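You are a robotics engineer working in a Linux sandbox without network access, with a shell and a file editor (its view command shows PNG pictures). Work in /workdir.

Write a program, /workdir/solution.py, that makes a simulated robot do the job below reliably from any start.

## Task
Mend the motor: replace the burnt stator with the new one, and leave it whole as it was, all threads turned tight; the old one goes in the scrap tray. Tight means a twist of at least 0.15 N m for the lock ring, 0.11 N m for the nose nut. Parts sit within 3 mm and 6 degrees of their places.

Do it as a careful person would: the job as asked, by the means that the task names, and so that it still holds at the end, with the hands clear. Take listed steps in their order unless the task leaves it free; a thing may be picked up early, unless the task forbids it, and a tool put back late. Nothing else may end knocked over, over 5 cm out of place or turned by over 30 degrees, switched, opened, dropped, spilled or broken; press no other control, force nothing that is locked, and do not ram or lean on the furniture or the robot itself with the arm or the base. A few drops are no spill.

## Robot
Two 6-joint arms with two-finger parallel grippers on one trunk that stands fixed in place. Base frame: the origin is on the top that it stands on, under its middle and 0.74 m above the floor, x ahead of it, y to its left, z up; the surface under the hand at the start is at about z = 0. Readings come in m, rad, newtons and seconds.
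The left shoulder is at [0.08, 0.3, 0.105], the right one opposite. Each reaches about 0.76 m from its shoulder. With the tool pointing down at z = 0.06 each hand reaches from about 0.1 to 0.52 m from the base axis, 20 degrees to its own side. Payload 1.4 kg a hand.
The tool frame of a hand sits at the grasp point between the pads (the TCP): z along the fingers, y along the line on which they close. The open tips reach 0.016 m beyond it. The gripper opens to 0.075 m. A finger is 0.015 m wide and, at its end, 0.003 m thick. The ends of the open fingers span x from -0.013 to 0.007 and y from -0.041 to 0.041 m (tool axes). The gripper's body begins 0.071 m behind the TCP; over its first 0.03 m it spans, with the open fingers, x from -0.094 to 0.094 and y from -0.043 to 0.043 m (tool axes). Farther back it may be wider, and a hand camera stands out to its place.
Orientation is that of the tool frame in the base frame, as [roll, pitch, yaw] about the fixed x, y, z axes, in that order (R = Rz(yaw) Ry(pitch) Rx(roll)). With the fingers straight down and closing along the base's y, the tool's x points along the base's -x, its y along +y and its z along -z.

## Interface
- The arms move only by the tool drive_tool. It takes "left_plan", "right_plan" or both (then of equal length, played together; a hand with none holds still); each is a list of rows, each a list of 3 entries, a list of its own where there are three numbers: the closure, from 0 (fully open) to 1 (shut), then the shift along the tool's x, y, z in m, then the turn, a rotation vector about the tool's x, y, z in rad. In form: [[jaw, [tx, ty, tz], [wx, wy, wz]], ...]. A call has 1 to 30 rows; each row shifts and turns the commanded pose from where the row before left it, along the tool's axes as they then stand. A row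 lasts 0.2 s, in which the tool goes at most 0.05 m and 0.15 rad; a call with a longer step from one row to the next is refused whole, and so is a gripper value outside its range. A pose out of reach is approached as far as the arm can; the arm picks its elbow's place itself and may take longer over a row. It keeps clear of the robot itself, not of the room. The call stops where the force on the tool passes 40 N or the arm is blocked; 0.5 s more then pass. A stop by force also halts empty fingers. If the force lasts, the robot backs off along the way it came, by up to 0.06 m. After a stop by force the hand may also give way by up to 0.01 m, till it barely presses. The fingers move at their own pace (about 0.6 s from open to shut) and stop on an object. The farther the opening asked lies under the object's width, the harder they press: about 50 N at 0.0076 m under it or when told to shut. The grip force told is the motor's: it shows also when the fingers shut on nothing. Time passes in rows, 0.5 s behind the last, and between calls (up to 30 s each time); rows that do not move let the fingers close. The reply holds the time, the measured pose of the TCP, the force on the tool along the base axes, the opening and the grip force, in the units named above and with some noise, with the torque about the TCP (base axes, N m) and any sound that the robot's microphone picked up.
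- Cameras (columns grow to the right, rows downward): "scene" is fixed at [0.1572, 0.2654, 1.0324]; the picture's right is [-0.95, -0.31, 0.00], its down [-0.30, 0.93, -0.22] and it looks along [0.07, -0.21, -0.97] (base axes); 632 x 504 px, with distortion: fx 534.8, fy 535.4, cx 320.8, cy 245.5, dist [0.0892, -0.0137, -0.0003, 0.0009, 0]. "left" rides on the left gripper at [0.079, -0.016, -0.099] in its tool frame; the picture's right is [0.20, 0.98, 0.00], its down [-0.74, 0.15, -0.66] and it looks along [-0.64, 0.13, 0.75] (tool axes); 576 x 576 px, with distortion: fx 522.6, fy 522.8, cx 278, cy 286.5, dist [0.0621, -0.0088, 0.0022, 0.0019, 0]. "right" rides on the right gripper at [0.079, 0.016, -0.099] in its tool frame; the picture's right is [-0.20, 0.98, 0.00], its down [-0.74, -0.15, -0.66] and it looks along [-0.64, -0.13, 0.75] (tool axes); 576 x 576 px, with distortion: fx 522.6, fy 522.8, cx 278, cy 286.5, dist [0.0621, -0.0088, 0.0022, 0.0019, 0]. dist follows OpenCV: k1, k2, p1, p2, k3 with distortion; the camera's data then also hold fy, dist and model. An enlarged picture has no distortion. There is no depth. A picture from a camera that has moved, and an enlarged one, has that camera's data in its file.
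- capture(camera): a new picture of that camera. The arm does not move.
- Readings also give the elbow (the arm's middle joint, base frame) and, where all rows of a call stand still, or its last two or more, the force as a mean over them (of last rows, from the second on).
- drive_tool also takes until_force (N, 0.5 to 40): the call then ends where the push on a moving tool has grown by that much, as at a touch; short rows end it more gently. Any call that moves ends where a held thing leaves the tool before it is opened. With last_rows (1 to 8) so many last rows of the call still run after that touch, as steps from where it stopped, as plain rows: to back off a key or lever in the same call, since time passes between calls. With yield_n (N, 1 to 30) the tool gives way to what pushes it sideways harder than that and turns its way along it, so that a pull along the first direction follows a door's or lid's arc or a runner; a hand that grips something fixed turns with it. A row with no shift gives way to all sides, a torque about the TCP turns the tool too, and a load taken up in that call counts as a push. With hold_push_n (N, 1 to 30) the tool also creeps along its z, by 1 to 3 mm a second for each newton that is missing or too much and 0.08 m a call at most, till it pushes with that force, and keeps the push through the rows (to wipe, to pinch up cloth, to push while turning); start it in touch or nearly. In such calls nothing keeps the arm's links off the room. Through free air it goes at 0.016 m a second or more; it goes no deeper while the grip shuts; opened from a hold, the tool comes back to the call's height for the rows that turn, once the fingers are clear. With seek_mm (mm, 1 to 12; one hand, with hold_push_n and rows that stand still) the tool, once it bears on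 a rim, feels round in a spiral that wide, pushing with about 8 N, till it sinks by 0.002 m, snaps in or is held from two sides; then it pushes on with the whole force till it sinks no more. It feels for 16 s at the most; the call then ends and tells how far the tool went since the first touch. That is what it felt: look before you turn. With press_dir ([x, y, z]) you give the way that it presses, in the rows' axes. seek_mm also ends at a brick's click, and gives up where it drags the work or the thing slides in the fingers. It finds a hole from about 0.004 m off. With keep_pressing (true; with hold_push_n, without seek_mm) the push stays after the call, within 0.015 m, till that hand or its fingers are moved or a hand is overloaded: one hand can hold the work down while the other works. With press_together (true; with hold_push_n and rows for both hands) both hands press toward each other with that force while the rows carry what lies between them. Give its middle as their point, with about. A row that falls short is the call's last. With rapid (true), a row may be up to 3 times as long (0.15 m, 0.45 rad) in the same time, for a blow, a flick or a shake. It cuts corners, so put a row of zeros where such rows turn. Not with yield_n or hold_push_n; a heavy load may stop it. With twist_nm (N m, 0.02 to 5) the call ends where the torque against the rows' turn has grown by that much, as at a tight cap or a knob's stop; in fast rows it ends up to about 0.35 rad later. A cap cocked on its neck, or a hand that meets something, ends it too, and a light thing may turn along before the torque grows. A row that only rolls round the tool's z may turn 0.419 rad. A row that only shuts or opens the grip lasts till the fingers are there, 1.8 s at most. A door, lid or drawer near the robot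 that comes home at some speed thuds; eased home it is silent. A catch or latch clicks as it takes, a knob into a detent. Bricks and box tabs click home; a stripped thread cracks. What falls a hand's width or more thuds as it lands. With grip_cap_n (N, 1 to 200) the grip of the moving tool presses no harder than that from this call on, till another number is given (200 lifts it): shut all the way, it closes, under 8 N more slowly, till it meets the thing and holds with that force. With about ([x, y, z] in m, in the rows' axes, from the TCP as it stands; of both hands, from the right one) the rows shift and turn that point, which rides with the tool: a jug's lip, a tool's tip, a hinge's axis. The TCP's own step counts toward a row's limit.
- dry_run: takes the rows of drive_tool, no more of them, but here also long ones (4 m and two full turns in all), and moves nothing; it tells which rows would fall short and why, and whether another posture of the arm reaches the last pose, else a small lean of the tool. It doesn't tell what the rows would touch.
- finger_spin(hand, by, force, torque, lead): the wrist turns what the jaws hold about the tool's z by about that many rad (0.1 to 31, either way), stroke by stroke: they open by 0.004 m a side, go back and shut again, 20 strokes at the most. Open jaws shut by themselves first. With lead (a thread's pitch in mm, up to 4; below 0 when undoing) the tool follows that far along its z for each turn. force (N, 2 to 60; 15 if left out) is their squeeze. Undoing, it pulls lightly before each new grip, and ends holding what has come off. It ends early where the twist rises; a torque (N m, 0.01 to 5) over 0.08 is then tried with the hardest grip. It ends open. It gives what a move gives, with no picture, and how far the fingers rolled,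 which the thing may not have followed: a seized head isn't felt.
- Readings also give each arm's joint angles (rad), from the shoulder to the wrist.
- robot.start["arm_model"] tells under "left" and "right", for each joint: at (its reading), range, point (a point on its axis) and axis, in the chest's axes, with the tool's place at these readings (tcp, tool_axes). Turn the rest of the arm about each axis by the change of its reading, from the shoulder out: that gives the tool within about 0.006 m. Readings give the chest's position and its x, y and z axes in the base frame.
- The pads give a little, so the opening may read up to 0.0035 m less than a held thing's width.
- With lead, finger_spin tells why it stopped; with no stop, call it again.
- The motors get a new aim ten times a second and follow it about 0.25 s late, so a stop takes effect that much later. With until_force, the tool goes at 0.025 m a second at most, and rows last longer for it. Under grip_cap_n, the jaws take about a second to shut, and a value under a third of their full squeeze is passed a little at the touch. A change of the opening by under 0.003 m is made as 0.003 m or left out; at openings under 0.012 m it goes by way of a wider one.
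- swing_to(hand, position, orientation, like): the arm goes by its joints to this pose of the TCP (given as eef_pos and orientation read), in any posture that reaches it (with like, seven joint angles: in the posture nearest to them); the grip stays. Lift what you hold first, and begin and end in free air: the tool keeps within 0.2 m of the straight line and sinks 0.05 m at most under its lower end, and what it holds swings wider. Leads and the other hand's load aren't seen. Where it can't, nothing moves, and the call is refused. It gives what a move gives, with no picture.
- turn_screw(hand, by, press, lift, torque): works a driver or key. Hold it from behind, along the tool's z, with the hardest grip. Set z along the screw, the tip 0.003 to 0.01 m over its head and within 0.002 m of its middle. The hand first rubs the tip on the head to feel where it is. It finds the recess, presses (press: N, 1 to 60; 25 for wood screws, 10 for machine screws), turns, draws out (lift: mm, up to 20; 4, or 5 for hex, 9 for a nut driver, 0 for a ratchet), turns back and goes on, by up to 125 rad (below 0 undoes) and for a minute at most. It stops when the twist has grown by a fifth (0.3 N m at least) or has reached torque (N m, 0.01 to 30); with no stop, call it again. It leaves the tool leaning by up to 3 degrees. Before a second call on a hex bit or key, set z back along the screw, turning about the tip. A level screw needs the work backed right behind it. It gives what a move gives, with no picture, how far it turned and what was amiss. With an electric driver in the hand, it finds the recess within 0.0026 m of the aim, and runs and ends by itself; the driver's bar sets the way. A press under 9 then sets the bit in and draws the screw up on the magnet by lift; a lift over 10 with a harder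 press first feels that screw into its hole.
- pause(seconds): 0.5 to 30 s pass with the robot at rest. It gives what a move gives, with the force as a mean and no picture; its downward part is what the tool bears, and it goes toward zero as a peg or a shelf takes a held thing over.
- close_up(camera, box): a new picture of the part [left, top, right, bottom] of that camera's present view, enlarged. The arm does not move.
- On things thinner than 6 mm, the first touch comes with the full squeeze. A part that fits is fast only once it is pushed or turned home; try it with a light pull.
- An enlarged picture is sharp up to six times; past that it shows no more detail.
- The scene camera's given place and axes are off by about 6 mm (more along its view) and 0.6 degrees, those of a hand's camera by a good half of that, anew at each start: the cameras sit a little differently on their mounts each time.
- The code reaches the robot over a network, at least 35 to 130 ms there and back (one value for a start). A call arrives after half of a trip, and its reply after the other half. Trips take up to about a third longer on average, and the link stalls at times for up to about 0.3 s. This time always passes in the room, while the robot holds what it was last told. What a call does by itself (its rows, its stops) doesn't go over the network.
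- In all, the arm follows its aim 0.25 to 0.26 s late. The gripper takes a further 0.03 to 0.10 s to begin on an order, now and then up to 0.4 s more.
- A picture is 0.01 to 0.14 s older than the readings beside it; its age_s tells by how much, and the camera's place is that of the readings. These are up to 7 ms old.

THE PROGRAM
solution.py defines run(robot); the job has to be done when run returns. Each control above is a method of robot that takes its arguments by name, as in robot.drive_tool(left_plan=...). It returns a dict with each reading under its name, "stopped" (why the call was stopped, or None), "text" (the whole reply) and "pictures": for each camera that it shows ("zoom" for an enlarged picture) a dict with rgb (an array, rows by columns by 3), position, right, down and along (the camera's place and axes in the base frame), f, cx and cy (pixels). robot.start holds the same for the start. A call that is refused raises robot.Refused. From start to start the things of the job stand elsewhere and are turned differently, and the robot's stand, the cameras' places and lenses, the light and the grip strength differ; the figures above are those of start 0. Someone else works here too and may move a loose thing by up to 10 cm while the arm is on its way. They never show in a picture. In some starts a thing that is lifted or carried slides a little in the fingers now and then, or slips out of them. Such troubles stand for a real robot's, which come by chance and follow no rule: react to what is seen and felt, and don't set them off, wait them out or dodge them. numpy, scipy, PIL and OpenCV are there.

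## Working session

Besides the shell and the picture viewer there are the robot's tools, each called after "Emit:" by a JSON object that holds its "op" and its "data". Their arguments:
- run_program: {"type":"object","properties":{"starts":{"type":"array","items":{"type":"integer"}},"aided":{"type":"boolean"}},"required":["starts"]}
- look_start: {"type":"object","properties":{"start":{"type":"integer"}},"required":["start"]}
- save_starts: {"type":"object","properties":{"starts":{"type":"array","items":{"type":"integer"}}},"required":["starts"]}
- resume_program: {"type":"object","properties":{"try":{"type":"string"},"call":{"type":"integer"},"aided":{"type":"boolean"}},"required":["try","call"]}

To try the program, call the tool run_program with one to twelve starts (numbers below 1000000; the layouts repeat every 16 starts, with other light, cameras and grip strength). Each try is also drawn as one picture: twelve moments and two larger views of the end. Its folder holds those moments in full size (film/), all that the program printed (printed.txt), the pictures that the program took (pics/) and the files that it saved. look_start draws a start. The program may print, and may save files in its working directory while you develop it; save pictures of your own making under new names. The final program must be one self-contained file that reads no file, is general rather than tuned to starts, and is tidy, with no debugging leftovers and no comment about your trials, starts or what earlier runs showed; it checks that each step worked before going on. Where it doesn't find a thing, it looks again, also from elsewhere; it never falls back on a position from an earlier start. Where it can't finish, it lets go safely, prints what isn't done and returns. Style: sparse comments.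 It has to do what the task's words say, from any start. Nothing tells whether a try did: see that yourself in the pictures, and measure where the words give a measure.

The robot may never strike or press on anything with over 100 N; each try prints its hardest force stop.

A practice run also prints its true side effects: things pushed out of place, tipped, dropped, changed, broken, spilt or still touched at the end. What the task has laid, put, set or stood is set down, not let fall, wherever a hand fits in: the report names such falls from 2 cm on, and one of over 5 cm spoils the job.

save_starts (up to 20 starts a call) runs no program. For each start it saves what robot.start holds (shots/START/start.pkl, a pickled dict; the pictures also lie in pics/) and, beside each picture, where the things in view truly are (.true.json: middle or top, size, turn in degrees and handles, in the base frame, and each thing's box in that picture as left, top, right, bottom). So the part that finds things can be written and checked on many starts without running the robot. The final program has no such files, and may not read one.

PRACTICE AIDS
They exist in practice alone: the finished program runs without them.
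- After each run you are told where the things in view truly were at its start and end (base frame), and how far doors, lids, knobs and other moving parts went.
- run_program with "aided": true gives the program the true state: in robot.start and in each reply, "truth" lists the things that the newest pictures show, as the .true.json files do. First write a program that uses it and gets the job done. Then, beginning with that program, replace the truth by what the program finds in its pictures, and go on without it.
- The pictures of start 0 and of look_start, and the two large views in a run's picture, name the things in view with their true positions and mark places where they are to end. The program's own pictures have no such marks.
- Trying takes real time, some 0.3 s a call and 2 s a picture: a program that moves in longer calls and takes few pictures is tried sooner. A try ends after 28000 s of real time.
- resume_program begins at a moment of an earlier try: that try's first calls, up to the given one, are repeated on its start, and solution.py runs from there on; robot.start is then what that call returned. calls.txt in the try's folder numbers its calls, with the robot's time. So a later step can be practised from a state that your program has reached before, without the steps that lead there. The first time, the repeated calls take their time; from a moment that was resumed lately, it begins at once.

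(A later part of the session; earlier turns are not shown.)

```bash
cd /workdir; cat src/10_base.py src/20_plate.py
```

```text
"""Mend the motor: strip the shaft, swap the stator, rebuild the stack and tighten both threads."""
import copy
import itertools

import cv2
import numpy as np
from scipy import ndimage
from scipy.optimize import least_squares
from scipy.spatial.transform import Rotation

MM = 1e-3
DEG = np.pi / 180
X, Y, UP = np.eye(3)
DOWN = np.diag([-1.0, 1.0, -1.0])


class Mishap(Exception):
    """A step went wrong and may be tried again."""


class Trouble(Exception):
    """The job cannot go on."""


# ---------------------------------------------------------------- geometry

def norm(v, axis=None):
    return np.linalg.norm(v, axis=axis)


def first(pair):
    return pair[0]


def turn(w):
    return cv2.Rodrigues(np.array(w, float))[0]


def rotvec(R):
    return Rotation.from_matrix(R).as_rotvec()


def wrap(angle, period=2 * np.pi):
    return (angle + period / 2) % period - period / 2


def frame(p=(0, 0, 0), R=np.eye(3)):
    T = np.eye(4)
    T[:3, :3], T[:3, 3] = R, p
    return T


def inverse(T):
    return frame(-T[:3, :3].T @ T[:3, 3], T[:3, :3].T)


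def apply(T, points):
    return np.asarray(points) @ T[:3, :3].T + T[:3, 3]


def nudged(T, d):
    """T shifted by d[:3] and turned about its own origin by d[3:], both along the outer axes."""
    return frame(T[:3, 3] + d[:3], turn(d[3:]) @ T[:3, :3])


def shifted(T, d):
    return frame(T[:3, 3] + d, T[:3, :3])


def gap(A, B):
    """The nudge that takes B to A."""
    return np.r_[A[:3, 3] - B[:3, 3], rotvec(A[:3, :3] @ B[:3, :3].T)]


def flat(xy, yaw=0.0, z=0.0):
    return frame([xy[0], xy[1], z], turn(UP * yaw))


def hand_down(xy, z, yaw, lean=0.0):
    """Tool pose with the fingers down; the camera looks out along yaw, and lean tips the fingers that way."""
    return frame([xy[0], xy[1], z], turn(UP * yaw) @ turn(Y * -lean) @ DOWN)


def hand_yaw(T):
    return np.arctan2(T[1, 1], T[0, 1]) - np.pi / 2


def heading(yaw):
    return np.array([np.cos(yaw), np.sin(yaw)])


def bearing(v):
    return np.arctan2(v[1], v[0])


def beyond(points, half, radius=0.0):
    """Distance of points outside a rounded rectangle about the origin, below zero inside it."""
    d = abs(points[..., :2]) - half
    return norm(np.maximum(d, 0), -1) + np.minimum(d.max(-1), 0) - radius


def jacobian(f, x, step=1e-5):
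    y = f(x)
    return np.array([(f(x + step * e) - y) / step for e in np.eye(len(x))]).T


class Chain:
    """Kinematics of the left arm."""
    JOINTS = [0, 1, 3, 4, 5, 6]

    def __init__(self, start):
        model = start['arm_model']['left']
        chest = np.array(start['chest position'])
        self.at, self.range, points, axes = (np.array(model[k])[self.JOINTS] for k in ('at', 'range', 'point', 'axis'))
        self.points = points + chest
        self.axes = axes / norm(axes, 1)[:, None]
        self.tool = frame(model['tcp'] + chest, turn(rotvec(np.array(model['tool_axes']).T)))
        self.base = self.points[0, :2]

    def forward(self, q):
        """Tool pose, and a point on and the direction of each joint's axis."""
        R, t, points, axes = np.eye(3), np.zeros(3), [], []
        for point, axis, angle in zip(self.points, self.axes, q - self.at):
            points.append(R @ point + t)
            axes.append(R @ axis)
            R = R @ turn(axis * angle)
            t = points[-1] - R @ point
        return frame(t, R) @ self.tool, np.array(points), np.array(axes)

    def solve(self, T):
        q = self.at.copy()
        az = bearing(T[:2, 3] - self.base)
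        q[0] = az * self.axes[0, 2]
        q[5] = wrap(hand_yaw(T) - az) * self.axes[5, 2]
        for _ in range(30):
            now, points, axes = self.forward(q)
            error = gap(T, now)
            if abs(error).max() < 1e-4:
                return q
            J = np.vstack([np.cross(axes, now[:3, 3] - points).T, axes.T])
            step = np.linalg.solve(J.T @ J + 1e-5 * np.eye(6), J.T @ error)
            q += step * min(1, 0.4 / abs(step).max())
        return None

    def margin(self, T):
        """How far the tightest joint is from its end at this pose; below zero it is out of reach."""
        q = self.solve(T)
        return -1.0 if q is None else min((q - self.range[:, 0]).min(), (self.range[:, 1] - q).min())


# ---------------------------------------------------------------- pictures

class View:
    """A picture with its camera, its colours balanced on the green mat."""
    MAT = np.array([102, 136, 116], np.float32)

    def __init__(self, picture, gain=None):
        rgb = picture['rgb'].astype(np.float32)
        r, g, b = rgb[::4, ::4].transpose(2, 0, 1) + 4
        mat = rgb[::4, ::4][(g * g > 1.2 * r * b) & (g > 1.1 * r)]
        if len(mat) > (50 if gain is None else 2500):
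            gain = self.MAT / np.percentile(mat, 60, axis=0).astype(np.float32)
        self.gain = np.ones(3, np.float32) if gain is None else gain
        self.rgb = rgb * self.gain
        self.size = np.array(self.rgb.shape[1::-1])
        self.f = np.array([picture['f'], picture.get('fy', picture['f'])])
        self.c = np.array([picture['cx'], picture['cy']])
        self.k = np.array(picture.get('dist', np.zeros(5)), float)
        axes = np.array([picture['right'], picture['down'], picture['along']], float).T
        self.pose = self.given = frame(picture['position'], turn(rotvec(axes)))
        self.hidden = np.zeros(self.rgb.shape[:2], bool)

    def project(self, points, pose=None):
        pose = self.pose if pose is None else pose
        local = (points - pose[:3, 3]) @ pose[:3, :3]
        depth = np.maximum(local[..., 2], 1e-3)
        x, y = local[..., 0] / depth, local[..., 1] / depth
        r, k = np.minimum(x * x + y * y, 2.0), self.k
        g = 1 + r * (k[0] + r * (k[1] + r * k[4]))
        return np.stack([x * g + 2 * k[2] * x * y + k[3] * (r + 2 * x * x),
                         y * g + 2 * k[3] * x * y + k[2] * (r + 2 * y * y)], -1) * self.f + self.c

    def rays(self, pixels):
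        K = np.array([[self.f[0], 0, self.c[0]], [0, self.f[1], self.c[1]], [0, 0, 1]])
        pixels = np.array(pixels, float)
        xy = cv2.undistortPoints(pixels.reshape(-1, 1, 2), K, self.k).reshape(pixels.shape)
        return np.concatenate([xy, np.ones_like(xy[..., :1])], -1) @ self.pose[:3, :3].T

    def on_level(self, pixels, z):
        rays, eye = self.rays(pixels), self.pose[:3, 3]
        return eye + rays * ((z - eye[2]) / np.minimum(rays[..., 2:], -1e-3))

    def inside(self, pixels, border=0):
        return ((pixels >= border) & (pixels <= self.size - 1 - border)).all(-1)

    def sample(self, pixels, image=None):
        """Interpolated values at the pixels, NaN outside the picture."""
        image = self.rgb if image is None else image
        at = [pixels[..., 1], pixels[..., 0]]
        if image.ndim == 2:
            return ndimage.map_coordinates(image.astype(np.float32), at, order=1, cval=np.nan)
        return np.stack([ndimage.map_coordinates(image[..., i], at, order=1, cval=np.nan) for i in range(3)], -1)


def tints(rgb):
    """Red against green, green against blue, and brightness."""
    r, g, b = (rgb[..., i] + 4 for i in range(3))
    return (r - g) / (r + g), (g - b) / (g + b), (r + g + b) / 3


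def is_mat(rgb):
    rg, gb, _ = tints(rgb)
    return (rg < -0.07) & (gb > 0.025)


def is_navy(rgb):
    rg, gb, _ = tints(rgb)
    return (gb < -0.055) & (gb > -0.2) & (rg < -0.04)


def is_copper(rgb):
    rg, gb, level = tints(rgb)
    return (rg > 0.14) & (gb > 0.15) & (level > 45)


def is_brass(rgb):
    rg, gb, _ = tints(rgb)
    return (rg > -0.03) & (rg < 0.2) & (gb > 0.28)


def is_red(rgb):
    rg, gb, _ = tints(rgb)
    return (rg > 0.3) & (gb < 0.15)


def is_blue(rgb):
    return tints(rgb)[1] < -0.2


def is_grey(rgb):
    rg, gb, level = tints(rgb)
    return (abs(rg) < 0.05) & (abs(gb) < 0.055) & (level > 85)


def is_dark(rgb):
    rg, gb, level = tints(rgb)
    return (rg < 0.12) & (gb > -0.08) & (level < 70)


def is_steel(rgb):
    rg, gb, level = tints(rgb)
    return (is_dark(rgb) | (abs(rg) < 0.07) & (gb > -0.09) & (gb < 0.04) & (level < 200)) & ~is_navy(rgb)


def paper_or_mat(rgb):
    rg, gb, level = tints(rgb)
    return 1.0 * ((abs(rg) < 0.04) & (gb > 0) & (level > 130)) - is_mat(rgb)


def navy_or_mat(rgb):
    return 2.0 * is_navy(rgb) - is_mat(rgb)


def normals_in_picture(view, points, tangents, outward, pose=None):
    at = view.project(points, pose)
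    along = view.project(points + tangents * 1e-4, pose) - at
    across = along[:, ::-1] * [1, -1] / np.maximum(norm(along, 1), 1e-9)[:, None]
    side = ((view.project(points + outward * 1e-4, pose) - at) * across).sum(1)
    return at, across * np.where(side < 0, -1, 1)[:, None]


# ---------------------------------------------------------------- things as patches of colour on the table

CELL = 2 * MM


def cells(reach):
    steps = np.arange(-round(reach / CELL), round(reach / CELL) + 1) * CELL
    return np.stack(np.meshgrid(steps, steps, 0, indexing='ij'), -1)[:, :, 0]


def laid_flat(views, colour, points):
    """For a grid of points: the share of the views that show the colour there, and whether any shows the place."""
    hits, seen = np.zeros((2, *points.shape[:2]), np.float32)
    for view in views:
        pixels = np.clip(view.project(points), -9, 9999).astype(np.float32)
        hits += cv2.remap(np.float32(colour(view.rgb) * ~view.hidden), pixels, None, cv2.INTER_LINEAR)
        seen += cv2.remap(np.float32(~view.hidden), pixels, None, cv2.INTER_LINEAR)
    return hits / np.maximum(seen, 1), np.minimum(seen, 1)


class Patch:
    """A rounded rectangle of one colour at some height, with other colours round it."""

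    def __init__(self, colour, level, half, radius=0.0, blur=0.0, least=0.3, open_back=False):
        self.colour, self.level, self.least = colour, level, least
        self.half, self.radius, self.blur, self.open_back = np.array(half, float), radius, blur, open_back
        self.span = norm(self.half) + radius + blur + 12 * MM

    def find(self, views, centre, reach, yaws=(0.0,), floor=0.0, count=1):
        """Up to count poses within reach of centre, the best match first."""
        grid = cells(reach + self.span) + np.r_[centre, floor + self.level]
        hits, seen = laid_flat(views, self.colour, grid)
        scores = []
        for yaw in yaws:
            local = cells(self.span) @ turn(UP * yaw)
            out = beyond(local, self.half, self.radius)
            around = (out > self.blur) & (out < self.blur + 12 * MM) & ~(self.open_back & (local[..., 1] > self.half[1]))
            inner, outer = ([cv2.filter2D(image, -1, np.float32(zone / zone.sum())) for image in (hits, seen)]
                            for zone in (out < 0, around))
            scores.append(inner[0] / np.maximum(inner[1], 0.6) - outer[0] / np.maximum(outer[1], 0.3))
        away = norm(grid[..., :2] - centre, 2) / reach
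        best = (np.max(scores, 0) - 0.03 * away) * (away <= 1)
        found = []
        while len(found) < count and best.max() > self.least:
            at = np.unravel_index(best.argmax(), best.shape)
            found.append(flat(grid[at], yaws[np.argmax([score[at] for score in scores])], floor))
            best[norm(grid - grid[at], 2) < self.span] = 0
        return found


HALF_TURN = np.arange(0, 180, 4) * DEG
LEAFLET = Patch(paper_or_mat, 0.0, (0.21, 0.012), least=0.9, open_back=True)

# ---------------------------------------------------------------- the motor's plate

PLATE = np.array([75, 50, 7]) * MM
PLATE_PATCH = Patch(navy_or_mat, 4 * MM, PLATE[:2], least=1.0)
BEVEL = 1.5 * MM
SCREWS = np.array([[x, y, 8.1] for x in (-64, 64) for y in (-39, 39)]) * MM


def plate_outline(eye):
    """Points of the plate's silhouette as seen from eye, with their tangents and outward directions."""
    rows = []
    for axis, count in ((0, 33), (1, 49)):
        tangent = np.eye(3)[1 - axis]
        for out in np.eye(3)[axis] * [[1], [-1]]:
            half = PLATE[axis] - BEVEL
            edge = out * half + UP * (BEVEL if eye @ out > half else PLATE[2] - BEVEL)
            normal = np.cross(tangent, edge - eye)
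            normal *= np.sign(normal @ out) / norm(normal)
            for s in np.linspace(-1, 1, count) * (PLATE[1 - axis] - 6 * MM):
                rows.append((edge + normal * BEVEL + tangent * s, tangent, normal))
    return np.array(rows).transpose(1, 0, 2)


def plate_near(view, guess):
    """The pose near guess at which the plate's outline best parts navy from mat."""
    grid = cells(0.16) + guess[:3, 3] + UP * 4 * MM
    contrast = laid_flat([view], navy_or_mat, grid)[0]
    turns, scores = [turn(UP * yaw) @ guess[:3, :3] for yaw in np.arange(-1.57, 1.57, 0.03)], []
    for R in turns:
        out = beyond(cells(0.1) @ R, PLATE[:2])
        inner, outer = (out < 0) & (out > -5 * MM), (out > 0) & (out < 5 * MM)
        scores.append(cv2.filter2D(contrast, -1, np.float32(inner / inner.sum() - outer / outer.sum()))[50:-50, 50:-50])
    best, row, column = np.unravel_index(np.argmax(scores), np.shape(scores))
    return frame(grid[row + 50, column + 50] * [1, 1, 0], turns[best])


def plate_edges(view, camera, reach):
    """Navy-to-mat crossings within reach pixels of the expected outline: model points, pixels, normals."""
    eye = camera[:3, 3]
    points, tangents, outward = plate_outline(eye)
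    sight = points + (eye - points) * np.linspace(0, 0.12 / eye[2], 13)[:, None, None]
    free = norm(sight[..., :2], 2).min(0) > 22 * MM
    points, tangents, outward = points[free], tangents[free], outward[free]
    at, across = normals_in_picture(view, points, tangents, outward, camera)
    steps = np.arange(-reach - 5, reach + 5.01, 0.5)
    rgb = view.sample(at[:, None] + across[:, None] * steps[:, None])
    navy, mat, level = is_navy(rgb), is_mat(rgb), rgb[..., 1] - rgb[..., 2]
    hits = []
    for i in range(len(points)):
        rising = np.flatnonzero((level[i, 9:-11] < 0) & (level[i, 10:-10] >= 0)) + 9
        rising = [j for j in rising if navy[i, j - 9:j - 4].mean() > 0.7 and mat[i, j + 6:j + 11].mean() > 0.7]
        if rising:
            j = min(rising, key=lambda j: abs(steps[j]))
            low, high = level[i, j - 8:j - 4].mean(), level[i, j + 5:j + 9].mean()
            s = steps[j + 5] - 0.25 - 0.5 * np.sum((level[i, j - 4:j + 5] - low) / (high - low))
            if np.isfinite(s):
                hits.append(np.r_[points[i], at[i] + across[i] * s, across[i]])
    return np.array(hits).reshape(-1, 7)


def plate_screws(view, camera, reach):
    """Bright screw heads on navy near their expected places: model points and pixels."""
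    hits = []
    for screw, at in zip(SCREWS, view.project(SCREWS, camera)):
        radius = 4 * MM * view.f[0] / norm(screw - camera[:3, 3])
        half = int(radius + reach + 4)
        if not view.inside(at, half + 1):
            continue
        x, y = at.astype(int) - half
        patch = view.rgb[y:y + 2 * half, x:x + 2 * half]
        red = patch[..., 0] - np.percentile(patch[..., 0], 30)
        labels, count = ndimage.label(ndimage.binary_fill_holes(red > 0.4 * red.max()))
        for blob in (labels == i + 1 for i in range(count)):
            around = ndimage.binary_dilation(blob, iterations=4) & ~ndimage.binary_dilation(blob, iterations=2)
            whole = blob[1:-1, 1:-1].sum() == blob.sum()
            if whole and 0.4 < blob.sum() / (np.pi * radius ** 2) < 1.3 and is_navy(patch[around]).mean() > 0.95:
                weight = np.clip(red / (0.6 * red[blob].mean()), 0, 1) * ndimage.binary_dilation(blob)
                weight[ndimage.binary_erosion(blob)] = 1
                hits.append(np.r_[screw, np.array(ndimage.center_of_mass(weight))[::-1] + [x, y]])
                break
    return np.array(hits).reshape(-1, 5)


def fit_plate(view, camera, covariance, start, reaches):
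    """Refine the camera's pose over the plate. Gives the nudge and its covariance, or None."""
    whiten = np.linalg.inv(np.linalg.cholesky(covariance))
    d = start
    for reach in reaches:
        edges, screws = (find(view, nudged(camera, d), reach) for find in (plate_edges, plate_screws))
        if len(edges) < 12:
            return None

        def misses(d):
            pose = nudged(camera, d)
            return np.r_[((view.project(edges[:, :3], pose) - edges[:, 3:5]) * edges[:, 5:]).sum(1),
                         2 * (view.project(screws[:, :3], pose) - screws[:, 3:]).ravel()]

        for scale in (reach / 2, reach / 4, reach / 8, reach / 8):
            miss, J = misses(d), jacobian(misses, d)
            weight = 1 / (1 + (miss / scale) ** 2) / 0.6 ** 2
            information = (J.T * weight) @ J + whiten.T @ whiten
            d = d - np.linalg.solve(information, (J.T * weight) @ miss + whiten.T @ whiten @ d)
    good = abs(misses(d)) < 0.7
    sides = (abs(edges[good[:len(edges)], :2]) > PLATE[:2] - 3 * MM).sum(0) + 2 * good[len(edges):].sum()
    if good.mean() < 0.75 or reaches[0] > 12 and sides.min() < 8:
        return None
    return d, np.linalg.inv(information)


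# ---------------------------------------------------------------- the fingers in the hand's camera

def tip_marks(width):
    return np.array([[5 * MM, -width / 2 - 1.8 * MM, 15.5 * MM], [5 * MM, width / 2 + 1.55 * MM, 15.5 * MM]])


def tip_in_window(view, centre):
    """Middle of the last 150 square pixels of a finger against bare mat, or None."""
    x, y = centre.astype(int) - [35, 40]
    patch = view.rgb[y:y + 80, x:x + 70]
    green = patch[..., 1] - patch[..., 0]
    mat, finger = np.median(green[:8]), np.percentile(green[-10:], 10)
    if mat - finger < 10:
        return None
    cover = np.clip((mat - green) / (mat - finger), 0, 1)
    labels, count = ndimage.label(cover > 0.5)
    shape = labels == np.bincount(labels[-1], minlength=count + 1)[1:].argmax() + 1
    rest = ~ndimage.binary_dilation(shape, iterations=3)
    if shape[0].any() or not 600 < shape.sum() < 2600 or is_mat(patch[rest]).mean() < 0.98:
        return None
    cover *= ndimage.binary_dilation(shape, iterations=2)
    cover[ndimage.binary_erosion(shape, iterations=2)] = 1
    rows = cover.sum(1)
    share = np.clip((150 - np.cumsum(rows) + rows) / np.maximum(rows, 1e-6), 0, 1)
    row, column = ndimage.center_of_mass(cover * share[:, None])
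    return np.array([x + column, y + row]) if abs(column - 35) < 18 else None


def find_tip(view, near):
    tips = (tip_in_window(view, near + d) for d in sorted(lattice((1, 0), (0, 1), 40, 20), key=norm))
    return next((tip for tip in tips if tip is not None), None)


def agreed(points):
    """The mean of the largest group of pixels that agree, or None if no two do."""
    points = np.array([point for point in points if point is not None]).reshape(-1, 2)
    near = norm(points[:, None] - points, 2) < 0.8
    return points[near[near.sum(1).argmax()]].mean(0) if near.sum() > len(points) else None
```

```bash
cd /workdir; cat src/25_parts.py
```

```text
# ---------------------------------------------------------------- the loose parts

def circle(count):
    return np.c_[heading(np.linspace(0, 2 * np.pi, count, endpoint=False)).T, np.zeros(count)]


def lathe(section):
    return np.vstack([circle(20) * r + UP * z for r, z in section])


class Kind:
    """A part that is round about its z axis. Its section is given in mm, from the foot of the bore outward."""
    turns = ragged = 0
    two_way, fill = False, 0.28

    def __init__(self, name, colour, section, corners, seat, mouth=88, tips=2.5):
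        self.name, self.colour, self.section = name, colour, np.array(section, float) * MM
        self.radius, self.height = self.section.max(0)
        self.vivid = colour in (is_red, is_blue, is_brass, is_copper)
        # Heights of its foot when it is home and when its bore meets the shaft, and of the fingertips over its foot there.
        self.seat, self.mouth, self.tips = seat * MM, mouth * MM, tips * MM
        self.patch = Patch(colour, 0.6 * self.height, (0, 0), self.radius, 0.4 * self.height, 0.15)
        self.hull, self.bulk = lathe(self.section), lathe(self.section * [1.15, 1.1])
        self.rims = np.vstack([(circle(int(np.clip(4 * r, 24, 60))) * r + UP * z) * MM for r, z in corners])
        self.walls = np.array([np.r_[a + (b - a) * share, b - a] for a, b in zip(self.section, self.section[1:]) if b[1] > a[1]
                               for share in np.arange(0.5, np.ceil(norm(b - a) / (1.5 * MM))) / np.ceil(norm(b - a) / (1.5 * MM))])
        self.solid = np.zeros((400, 400), np.uint8)
        cv2.fillPoly(self.solid, [np.round(self.section * 1e4).astype(np.int32) + 1], 1)
        self.solid = cv2.erode(self.solid, np.ones((3, 3), np.uint8))

    def contour(self, eye):
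        """Points and tangents of the edges that show from eye, all in the part's frame."""
        r, z, dr, dz = self.walls.T
        cosine = (dz * r + dr * (eye[2] - z)) / (dz * norm(eye[:2]) + 1e-12)
        r, z, dr, dz, cosine = np.c_[self.walls, cosine][abs(cosine) < 1].T[:, :, None]
        points, tangents = [self.rims], [np.cross(UP, self.rims)]
        for side in (-1, 1):
            angle = bearing(eye) + side * np.arccos(cosine)
            out = X * np.cos(angle) + Y * np.sin(angle)
            points.append(out * r + UP * z)
            tangents.append(np.cross(out * dz - UP * dr, eye - points[-1]))
        points, tangents = np.vstack(points), np.vstack(tangents)
        sight = (eye - points) / norm(eye - points, 1)[:, None]
        way = points + sight * np.geomspace(0.5 * MM, 0.06, 40)[:, None, None]
        r, z = (np.clip(v * 1e4 + 1.5, 0, 399).astype(int) for v in (norm(way[..., :2], 2), way[..., 2]))
        shows = ~self.solid[z, r].any(0)
        return points[shows], tangents[shows] / norm(tangents[shows], 1)[:, None]


def middle(kind, pose):
    return apply(pose, UP * kind.height / 2)


def lowest(kind, pose):
    rise = min(abs(pose[2, 2]), 1.0)
    return pose[2, 3] + (kind.section @ [-np.sqrt(1 - rise ** 2), pose[2, 2]]).min()


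def covered(view, hull, pose):
    """The pixels that a convex thing takes up."""
    points = apply(pose, hull)
    local = apply(inverse(view.pose), points)
    corners = view.project(points[norm(local[:, :2], 1) < 1.4 * local[:, 2]]).astype(np.int32)
    mask = np.zeros(view.hidden.shape, np.uint8)
    return (cv2.fillConvexPoly(mask, cv2.convexHull(corners), 1) if len(corners) else mask) > 0


def colour_shares(view, kind, pose):
    """How much of the part's colour shows inside its outline, and how much just round it."""
    outside = ~covered(view, kind.hull, pose)
    away = ndimage.distance_transform_edt(outside) * norm(pose[:3, 3] - view.pose[:3, 3]) / view.f[0]
    inside, around = (view.rgb[zone & ~view.hidden] for zone in (~outside, (away > 1.5 * MM) & (away < 4.5 * MM)))
    return kind.colour(inside).sum() / (len(inside) + 1), (kind.colour(around) & ~is_mat(around)).sum() / (len(around) + 1)


def merit(view, kind, match, pose):
    """A match of edges, weighed with the colours."""
    inside, around = colour_shares(view, kind, pose)
    return match + kind.ragged - around * (kind is not PROPELLER) - 3 * max(kind.fill - inside, 0)


def collar(name, colour, bore, radius, height, chamfer=0.8, **fit):
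    half = np.array([(bore, chamfer), (bore + chamfer, 0), (radius - 0.33, 0), (radius, 0.33)])
    section = np.vstack([half, half[::-1] * [1, -1] + [0, height]])
    kind = Kind(name, colour, section, section, **fit)
    kind.two_way = True
    return kind


def stator(name, colour):
    half = np.array([(7.75, 1), (8.75, 0), (11.75, 0), (11.75, 2.2), (20.6, 2.2)])
    section = np.vstack([half, half[::-1] * [1, -1] + [0, 14]])
    kind = Kind(name, colour, section, np.delete(section, [3, 6], 0), seat=22, mouth=46)
    kind.two_way, kind.ragged = True, 0.17
    return kind


DOME = [(11.57 * r, 24.8 - 10.75 * r ** 2.8) for r in np.linspace(1, 0, 24)]
CAN = [(4.25, 31.5), (23, 31.5), (23, 0), (27, 0), (27, 31.3), (27, 35.7), (26.65, 36), (5.25, 36), (4.25, 35)]
NUT = Kind('nose nut', is_grey, [(0, 12), (4, 12), (4, 0), (11.8, 0), (11.8, 14)] + DOME, [(4, 0), (11.8, 0), DOME[0]], seat=78, tips=4)
WASHER = collar('propeller washer', is_blue, 4.25, 12.45, 8, seat=70, tips=3)
PROPELLER = collar('propeller', is_grey, 4.25, 11.95, 10, seat=60)
BELL = Kind('rotor bell', is_steel, CAN, CAN, seat=23, mouth=56.5, tips=10)
SPACER = collar('brass spacer', is_brass, 4.25, 8, 8.9, seat=46, tips=1.5)
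RING = collar('lock ring', is_red, 7.8, 13.97, 9, chamfer=1, seat=36, mouth=46)
OLD, NEW = stator('burnt stator', is_dark), stator('new stator', is_copper)
BASE = collar('base', is_dark, 7, 25.5, 22, seat=0)
PROPELLER.patch = Patch(is_grey, 5 * MM, (0.11, 0), 9 * MM, 5 * MM)
BLADES = (0.113, 0), 14 * MM
PROPELLER.bulk = np.mgrid[-120:120:25j, -22:22:2j, -2:14:2j].reshape(3, -1).T * MM
BELL.ragged, BELL.fill = 0.05, 0.75
NUT.turns, NUT.twist = 6, 0.11
RING.turns, RING.twist = 3, 0.15
PITCH = 1.25 * MM
SHAFT_TIP, SLEEVE_TOP = 88 * MM, 46 * MM
TRAY = Patch(is_red, 18 * MM, (0.056, 0.036), 8 * MM, 4 * MM, 0.5)

FINGER = np.array([[(6.5, 3.5, 16.5), (7, 5, 0), (8, 30, -62)], [(-4.5, 3.5, 16.5), (-18, 5, 0), (-75, 30, -62)]]) * MM


def hand_mask(view, seat, width):
    """The pixels of a hand camera's picture that the gripper covers."""
    mask = np.zeros(view.size[::-1], np.uint8)
    pieces = [np.array([(x, y, z) for x in (-0.07, 0.012) for y in (-0.05, 0.05) for z in (-0.062, -0.08)])]
    for corners in (FINGER[:, :2].reshape(-1, 3), FINGER[:, 1:].reshape(-1, 3)):
        piece = np.vstack([corners, corners * [1, 0, 1] - Y * 0.3 * MM]) + Y * width / 2
        pieces += [piece, piece * [1, -1, 1]]
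    for piece in pieces:
        cv2.fillConvexPoly(mask, cv2.convexHull(view.project(piece, seat).astype(np.int32)), 1)
    return mask > 0


def hand_points(width):
    """Points on the outside of the gripper, in the tool frame."""
    finger = np.vstack([np.linspace(a, b, 8) for edge in FINGER for a, b in zip(edge, edge[1:])]) + Y * width / 2
    body = np.mgrid[-94:94:13j, -45:45:7j, -71:-70].reshape(3, -1).T
    rail = np.mgrid[-94:115:14j, -80:80:11j, -101:-162:-60].reshape(3, -1).T
    return np.vstack([finger, finger * [1, -1, 1], body * MM, rail * MM])


def lattice(u, v, reach, step=MM):
    """Shifts in the plane of u and v."""
    grid = np.mgrid[-reach:reach + step / 2:step, -reach:reach + step / 2:step].reshape(2, -1).T
    return grid[norm(grid, 1) <= reach * 1.1] @ np.array([u, v])


class Edges:
    """Colour edges of a view, for matching the parts' contours."""
    BINS, FAINT = 12, 0.035

    def __init__(self, view):
        self.view = view
        self.tone = cv2.GaussianBlur(np.log(view.rgb + 25), (0, 0), 0.7)
        gx, gy = (cv2.Sobel(self.tone, cv2.CV_32F, *order) / 8 for order in ((1, 0), (0, 1)))
        xx, yy, xy = (gx * gx).sum(2), (gy * gy).sum(2), (gx * gy).sum(2)
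        strength = np.clip(np.sqrt(xx + yy) / self.FAINT - 0.3, 0, 1) * ~view.hidden
        angle = np.arctan2(2 * xy, xx - yy) / 2
        maps = (strength * (abs(wrap(angle - i * np.pi / self.BINS, np.pi)) < 0.27) for i in range(self.BINS))
        self.maps = np.array([cv2.blur(cv2.dilate(np.float32(m), np.ones((3, 3))), (3, 3)) for m in maps])

    def contour(self, kind, pose):
        points, tangents = kind.contour(apply(inverse(pose), self.view.pose[:3, 3]))
        world, tangents = apply(pose, points), tangents @ pose[:3, :3].T
        at, across = normals_in_picture(self.view, world, tangents, tangents)
        return points, at, across

    def search(self, kind, pose, shifts):
        """The score and the pose of the best shift."""
        view = self.view
        points, _, across = (v[::2] for v in self.contour(kind, pose))
        pixels = view.project(apply(pose, points) + shifts[:, None])
        x, y = np.clip(np.round(pixels), 0, view.size - 1).astype(int).transpose(2, 0, 1)
        shows = view.inside(pixels) & ~view.hidden[y, x]
        bins = np.round(bearing(across.T) / np.pi * self.BINS).astype(int) % self.BINS
        scores = (self.maps[bins, y, x] * shows).sum(1) / np.maximum(shows.sum(1), 0.7 * len(points))
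        return scores.max(), shifted(pose, shifts[scores.argmax()])

    def refine(self, kind, pose, spread, axes):
        """Fit the contour to the edges; spread bounds shift and turn along the axes. Gives match and pose."""
        view, d = self.view, np.zeros(6)

        def placed(d):
            return nudged(pose, np.r_[axes @ (d * spread)[:3], axes @ (d * spread)[3:]])

        for reach in (4, 3, 2, 1.5, 1.5):
            points, at, across = self.contour(kind, placed(d))
            steps = np.arange(-int(2 * reach) - 2, int(2 * reach) + 2.1) / 2
            line = at[:, None] + across[:, None] * steps[:, None]
            shows = view.sample(line[:, [0, len(steps) // 2, -1]], view.hidden).sum(1) == 0
            points, at, across, line = points[shows], at[shows], across[shows], line[shows]
            if len(points) < 20:
                return 0.0, pose
            tone = view.sample(line, self.tone)
            slope = norm(tone[:, 2:] - tone[:, :-2], 2)
            left, peak, right = slope[:, :-2], slope[:, 1:-1], slope[:, 2:]
            worth = np.minimum(peak / self.FAINT, 3) * (peak >= left) * (peak > right)
            pick = np.arange(len(points)), (worth * np.exp(-(steps[2:-2] / reach) ** 2)).argmax(1)
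            bend = np.minimum(left + right - 2 * peak, -1e-9)[pick]
            found = at + across * (steps[2:-2][pick[1]] + np.clip((left - right)[pick] / bend / 4, -0.5, 0.5))[:, None]
            sure = np.clip(worth[pick] - 0.3, 0, 1)

            def misses(d):
                return ((view.project(apply(placed(d), points)) - found) * across).sum(1)

            for _ in range(2):
                miss, J = misses(d), jacobian(misses, d, 1e-3)
                weight = sure / (1 + (miss / (0.4 * reach)) ** 2) / 1.5 ** 2
                d = d - np.linalg.solve((J.T * weight) @ J + np.eye(6), (J.T * weight) @ miss + d)
        close = abs(misses(d)) < 1
        return (sure * close).sum() / max(len(points), 0.6 * len(shows)), placed(d)

    def fit(self, kind, poses, shifts, spread, axes=np.eye(3)):
        """The match and the pose of the part, near one of the poses."""
        rough = sorted((self.search(kind, pose, shifts) for pose in poses), key=first, reverse=True)
        return max((self.refine(kind, pose, np.array(spread), axes) for _, pose in rough[:3]), key=first)

    def sharpen(self, kind, pose, spread, axes=np.eye(3), depth=4, tilts=(0,)):
        """The match and the pose of a part whose place in this enlarged picture is nearly known."""
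        ray = middle(kind, pose) - self.view.pose[:3, 3]
        shifts = lattice(*self.view.pose[:3, :2].T, 1.2 * MM, 0.15 * MM)
        return max((self.fit(kind, [nudged(pose, np.r_[step, axes[:, 1] * tilt]) for tilt in tilts], shifts, spread, axes)
                    for step in np.arange(-depth, depth + 1)[:, None] * ray / norm(ray) * 1.5 * MM), key=first)

    def lying(self, kind, spot, floors):
        """The match and the pose of a part that shows at spot and rests, any way up, at one of these heights."""
        eye = self.view.pose[:3, 3]
        ray = (spot[:3, 3] - eye) / (spot[2, 3] - eye[2])

        def resting(R, floor):
            pose = frame(R=R) @ frame(UP * -kind.height / 2)
            return shifted(pose, eye + ray * (floor - lowest(kind, pose) - eye[2]))

        shifts = lattice(X, Y, 25 * MM if kind in (PROPELLER, BELL) else 10 * MM)
        match, pose = self.fit(kind, [resting(spot[:3, :3], floor) for floor in floors], shifts, [3 * MM] * 3 + [0.01] * 3)
        if match + kind.ragged > (0.6 if kind is PROPELLER else 0.8):
            return match, pose
        fits = [(1.15 * match, match, pose)]
        tilts = (0.3, 0.6, 1.0) * int(floors[-1] > 5 * MM) + (np.pi / 2,) + (np.pi,) * (kind is BELL)
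        shifts = (lattice(X, Y, 6 * MM + kind.height / 7) + ray * floors[1:, None, None]).reshape(-1, 3)
        for tilt in tilts:
            turns = (turn(np.r_[heading(yaw), 0] * tilt) @ spot[:3, :3] for yaw in np.arange(0, 360, 15) * DEG)
            match, pose = self.fit(kind, [resting(R, 0) for R in turns], shifts, [3 * MM] * 3 + [0.08, 0.08, 0.15])
            fits.append((match, match, pose))
        return max(fits, key=first)[1:]
```

```bash
cd /workdir; cat src/30_hand.py
```

```text
# ---------------------------------------------------------------- the left hand

OPEN = 75 * MM
TIP = 16 * MM
CRUISE = 0.135
CREEP = 1.1 * MM


def tool_pose(reply):
    return frame(reply['left_eef_pos'], Rotation.from_euler('xyz', reply['left_orientation']).as_matrix())


def grip_pose(xy, z, yaw, lean):
    """Tool pose with the fingertips' lowest corner at height z and the upright through xy between the pads."""
    x = MM + 7 * MM * np.clip(lean, -0.45, 0.45)
    corner = 6 * MM if lean > 0 else -4 * MM
    T = hand_down((0, 0), 0, yaw, lean)
    return shifted(T, np.r_[xy, z + (corner - x) * np.sin(lean)] - apply(T, [x, 0, TIP]))


def backed(T, rise):
    """T drawn back along the fingers until it is higher by rise."""
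    return shifted(T, T[:3, 2] * rise / T[2, 2])


class Hand:
    """Drives the left hand in true coordinates.

    A Kalman filter learns from the pictures how the true pose differs from the readings: joint offsets, sag,
    the camera's seat, and a local rest that fades as the hand travels. It holds the motor's place too.
    """
    OFFSET, SAG, SEAT, MOTOR = slice(0, 6), slice(6, 9), slice(9, 15), slice(15, 18)
    LOCAL, SHIFT = slice(18, 24), slice(24, 27)
    SPREAD = np.r_[[0.035] * 5, 0.05, [0.03] * 3, [3 * MM] * 3, [0.006] * 3, 0.03, 0.03, 0.1,
                   [0.8 * MM] * 3, [0.002] * 3, [6 * MM] * 3]
    PLAY = 0.002
    LAG = np.array([2 * MM] * 3 + [0.012] * 3)

    def __init__(self, robot):
        self.robot = robot
        self.chain = Chain(robot.start)
        self.state = np.zeros(len(self.SPREAD))
        # Joint offsets mostly turn the tool: in the middle of the workspace their shift is trimmed away.
        middle, points, axes = self.chain.forward(self.chain.solve(hand_down((0.3, 0.2), 0.08, -0.4)))
        mix = np.eye(len(self.SPREAD))
        mix[self.SHIFT, self.OFFSET] = -np.cross(axes, middle[:3, 3] - points).T
        self.cov = mix @ np.diag(self.SPREAD ** 2) @ mix.T
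        self.gain = None
        self.read = self.aim = tool_pose(robot.start)
        self.swivel = robot.start['left_joint angles'][0]
        self.mount = inverse(self.read) @ View(robot.start['pictures']['left']).given
        self.jaw = 0.0
        self.held = self.hold = None
        self.dropped = False
        self.take(robot.start)

    def take(self, reply):
        before, self.read = self.read, tool_pose(reply)
        self.q = np.array(reply['left_joint angles'])[Chain.JOINTS]
        self.swivel = np.clip(self.swivel, self.q[0] - self.PLAY, self.q[0] + self.PLAY)
        self.width, self.twist = reply['left_grip_width'], reply['left_torque'][2]
        moved = gap(self.read, before)
        keep = np.ones(len(self.state))
        keep[self.LOCAL] = np.exp(-(norm(moved[:3]) + 0.1 * norm(moved[3:])) / 0.15)
        self.state *= keep
        self.cov = self.cov * np.outer(keep, keep) + np.diag((1 - keep ** 2) * self.SPREAD ** 2)
        return reply

    def corrected(self, read, q, state, play=0.0):
        ideal, points, _ = self.chain.forward(q)
        dq = state[self.OFFSET].copy()
        dq[0] += play
        dq[1:4] += state[self.SAG] * (norm(points[4, :2] - points[1:4, :2], 1) - [0.3, 0.25, 0.04])
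        bent = self.chain.forward(q + dq)[0] @ inverse(ideal) @ read
        return nudged(shifted(bent, state[self.SHIFT]), state[self.LOCAL])

    @property
    def pose(self):
        return self.corrected(self.read, self.q, self.state, self.swivel - self.q[0])

    @property
    def motor(self):
        x, y, yaw = self.state[self.MOTOR]
        return flat((x, y), yaw)

    def seat(self, state):
        """The camera's pose in the tool frame."""
        return nudged(self.mount, state[self.SEAT])

    def as_read(self, T):
        """The reading at which the tool truly stands at T."""
        read = T
        for _ in range(2):
            q = self.chain.solve(read)
            if q is None:
                break
            read = read @ inverse(self.corrected(read, q, self.state)) @ T
        return read

    def margin(self, T):
        return self.chain.margin(self.as_read(T))

    def azimuth(self, xy):
        return bearing(xy[:2] - self.chain.base)

    # -- seeing

    def camera(self, view, state):
        return self.corrected(view.given @ inverse(self.mount), view.q, state, view.play) @ self.seat(state)

    def look(self, box=None):
        reply = self.robot.close_up(camera='left', box=box) if box else self.robot.capture(camera='left')
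        view = View(reply['pictures']['zoom' if box else 'left'], self.gain)
        self.gain = view.gain
        view.q, view.play = self.q, self.swivel - self.q[0]
        view.pose = self.camera(view, self.state)
        view.hidden = hand_mask(view, self.seat(self.state), self.width)
        return view

    def zoom(self, view, kind, pose):
        """An enlarged picture of a part that shows in this view."""
        centre = middle(kind, pose)
        half = np.clip((np.hypot(kind.radius, kind.height / 2) + 3 * MM) * view.f[0] / norm(centre - view.pose[:3, 3]), 60, 250)
        at = np.clip(view.project(centre), half, view.size - half)
        return self.look(np.r_[at - half, at + half].astype(int).tolist())

    def learn_seat(self, views):
        """Update the filter from where the open fingertips show."""
        marks, view = tip_marks(self.width), views[0]
        tips = [agreed(find_tip(view, at) for view in views) for at in view.project(marks, self.mount)]
        if any(tip is None for tip in tips):
            return False

        def misses(state):
            return (view.project(marks, self.seat(state)) - tips).ravel()

        state = self.state
        for _ in range(3):
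            H = jacobian(misses, state)
            gain = self.cov @ H.T @ np.linalg.inv(H @ self.cov @ H.T + 0.4 ** 2 * np.eye(4))
            state = self.state - gain @ (misses(state) + H @ (self.state - state))
        if abs(misses(state)).max() > 1.5 or norm(state[self.SEAT][:3]) > 14 * MM:
            return False
        self.state, self.cov = state, self.cov - gain @ H @ self.cov
        return True

    def learn_plate(self, view, rough=False):
        """Update the filter from the motor's plate in this picture."""
        def over_plate(state):
            x, y, yaw = state[self.MOTOR]
            return inverse(flat((x, y), yaw)) @ self.camera(view, state)

        camera = over_plate(self.state)
        H = jacobian(lambda state: gap(over_plate(state), camera), self.state)
        prior = H @ self.cov @ H.T + np.diag([0.15 * MM] * 3 + [0.0005] * 3) ** 2
        fit = None if rough else fit_plate(view, camera, prior, np.zeros(6), (12, 6, 4))
        if not fit:
            start = gap(inverse(plate_near(view, self.motor)) @ self.camera(view, self.state), camera)
            fit = fit_plate(view, camera, prior, start, (24, 12, 6, 4))
        if not fit or fit[0] @ np.linalg.solve(prior, fit[0]) > 80:
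            return False
        gain = self.cov @ H.T @ np.linalg.inv(prior)
        seen, state = nudged(camera, fit[0]), self.state + gain @ fit[0]
        self.state = state + gain @ (gap(seen, over_plate(state)) - (fit[0] - H @ gain @ fit[0]))
        self.cov = self.cov - gain @ (prior - fit[1]) @ gain.T
        view.pose = self.camera(view, self.state)
        return True

    # -- moving

    def rows(self, poses):
        steps = (inverse(a) @ b for a, b in zip(poses, poses[1:]))
        return [[self.jaw, step[:3, 3].round(7).tolist(), rotvec(step[:3, :3]).round(7).tolist()] for step in steps]

    def drive(self, aims, step=0.035, swing=0.148, rest=0, **options):
        """Take the commanded pose through the aims, given as readings. True if the twist asked for ended it."""
        poses = [self.aim]
        for aim in aims:
            start, d = poses[-1], gap(aim, poses[-1])
            count = int(np.ceil(max(norm(d[:3]) / step, norm(d[3:]) / swing, 1e-3)))
            poses += [nudged(start, d * (i + 1) / count) for i in range(count)]
        poses += poses[-1:] * rest
        for index in range(0, len(poses) - 1, 30):
            part = poses[index:index + 31]
            reply = self.take(self.robot.drive_tool(left_plan=self.rows(part), **options))
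            stop, short = reply['stopped'], any('out of reach' in key for key in reply)
            self.aim = self.read if stop or short else part[-1]
            if self.held and not self.grips(self.held):
                self.held, self.dropped = None, True
                raise Mishap('the part slipped out of the fingers')
            if stop and 'twist_nm' in options and 'torque' in stop:
                return True
            if stop or norm(gap(self.aim, part[-1])[:3]) > 8 * MM:
                raise Mishap(stop or 'out of reach')
        return False

    def eased(self, T):
        """The reading for T, tipped outward if the wrist cannot bend that far."""
        read = self.as_read(T)
        across = np.cross(np.r_[heading(self.azimuth(T[:3, 3])), 0], UP)
        tipped = (nudged(read, np.r_[0, 0, 0, across * angle]) for angle in np.arange(0, 0.7, 0.04))
        return next((pose for pose in tipped if self.chain.margin(pose) > 0.04), read)

    def move(self, *targets, **options):
        """Go through free air along true poses."""
        self.drive([self.eased(T) for T in targets], **options)
        self.aim = nudged(self.read, np.clip(gap(self.aim, self.read), -self.LAG, self.LAG))

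    def shift(self, d, **options):
        """Shift the commanded pose, and tell how far the tool has risen."""
        before = self.pose[2, 3]
        self.drive([shifted(self.aim, d)], **options)
        return self.pose[2, 3] - before

    def bear_down(self, depth):
        """Command the tool this far below where it is; the soft arm makes a light push of that."""
        self.shift(UP * ((self.read - self.aim)[2, 3] - depth), step=0.006)

    def feel_round(self, *radii):
        rounds = [shifted(self.aim, d * radius) for radius in radii for d in circle(10)[np.r_[:10, 0]]]
        self.drive(rounds + [self.aim], step=0.003)

    def come_down(self, target, heights):
        """Descend on a true pose in stages; each takes out the error that the joints' friction has left."""
        for height in heights:
            error = gap(shifted(target, UP * height), self.pose)
            self.drive([nudged(self.aim, error * [1, 1, 1, 0.7, 0.7, 0.7])], step=0.008)

    def stance(self, T):
        """Position, roll against the arm's bearing, and the two tilts of a pose."""
        tilt = np.cross(-UP, T[:3, 2])
        tilt *= np.arcsin(norm(tilt)) / max(norm(tilt), 1e-9)
        yaw = hand_yaw(turn(-tilt) @ T[:3, :3])
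        return np.r_[T[:3, 3], wrap(yaw - self.azimuth(T[:3, 3])), (turn(UP * -yaw) @ tilt)[:2]]

    def route(self, goal):
        """Poses that lead up, across and down to goal. The hand turns only well away from the robot's own posts."""
        base = self.chain.base

        def outward(s, least, az):
            return np.r_[base + max(norm(s[:2] - base), least) * heading(az), s[2:]]

        ends = [self.stance(T) for T in (self.pose, goal)]
        high = [np.r_[s[:2], max(s[2], CRUISE), s[3:]] for s in ends]
        free = [outward(s, 0.19, max(self.azimuth(s), -1.1 if norm(s[:2] - base) < 0.34 else -2)) for s in high]
        close = norm((ends[1] - ends[0])[:2]) < 0.025 and norm((ends[1] - ends[0])[3:]) < 0.1
        keys = ends if close else [ends[0], high[0], free[0], free[1], high[1], ends[1]]
        poses = []
        for a, b in zip(keys, keys[1:]):
            count = int(np.ceil(max(norm((b - a)[:3]) / 0.033, norm((b - a)[3:]) / 0.135) - 0.03))
            for s in np.linspace(a, b, count + 1)[1:]:
                s = outward(s, 0.19, self.azimuth(s)) if a is free[0] else s
                poses.append(frame(s[:3], turn(UP * (s[3] + self.azimuth(s))) @ turn([s[4], s[5], 0]) @ DOWN))
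        return poses[:-1] + [goal]

    def travel(self, goal):
        self.move(*self.route(goal))

    def can_reach(self, goal):
        """Whether the arm can get to goal, with some room to correct it there."""
        route = self.route(goal)
        route = route[::-(len(route) // 24 + 1)][::-1] + [shifted(goal, d * 4 * MM) for d in (X, Y, -X, -Y)]
        reply = self.robot.dry_run(left_plan=self.rows([self.aim] + [self.eased(T) for T in route]))
        return not any('fall short' in key for key in reply)

    # -- gripping

    def grips(self, kind):
        return -3.5 * MM < self.width - 2 * kind.radius < 1.5 * MM

    def open(self, width):
        self.held, self.jaw = None, float(np.clip(1 - width / OPEN, 0, 1))
        self.drive([self.aim])

    def shut(self, kind, pose, force):
        """Close on a part that stands at pose."""
        self.shift(UP * CREEP)
        self.jaw = 1.0
        self.drive([self.aim], grip_cap_n=force)
        if not self.grips(kind):
            raise Mishap('the fingers missed the ' + kind.name)
        hold = inverse(self.pose) @ pose
        squared = np.cross(hold[:3, 2], hold[:3, 2] * [1, 0, 1])
        self.held, self.hold, self.dropped = kind, nudged(hold, np.r_[0, -hold[1, 3], 0, squared]), False

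    @property
    def lean(self):
        """The lean at which the held part stands upright."""
        return np.arctan2(-self.hold[0, 2], -self.hold[2, 2])

    @property
    def foot(self):
        return (self.pose @ self.hold)[2, 3]

    def carry_pose(self, xy, z, yaw):
        """Tool pose at which the held part stands upright with its foot at xy and z."""
        T = hand_down((0, 0), 0, yaw, self.lean)
        return shifted(T, np.r_[xy, z] - apply(T, self.hold[:3, 3]))
```

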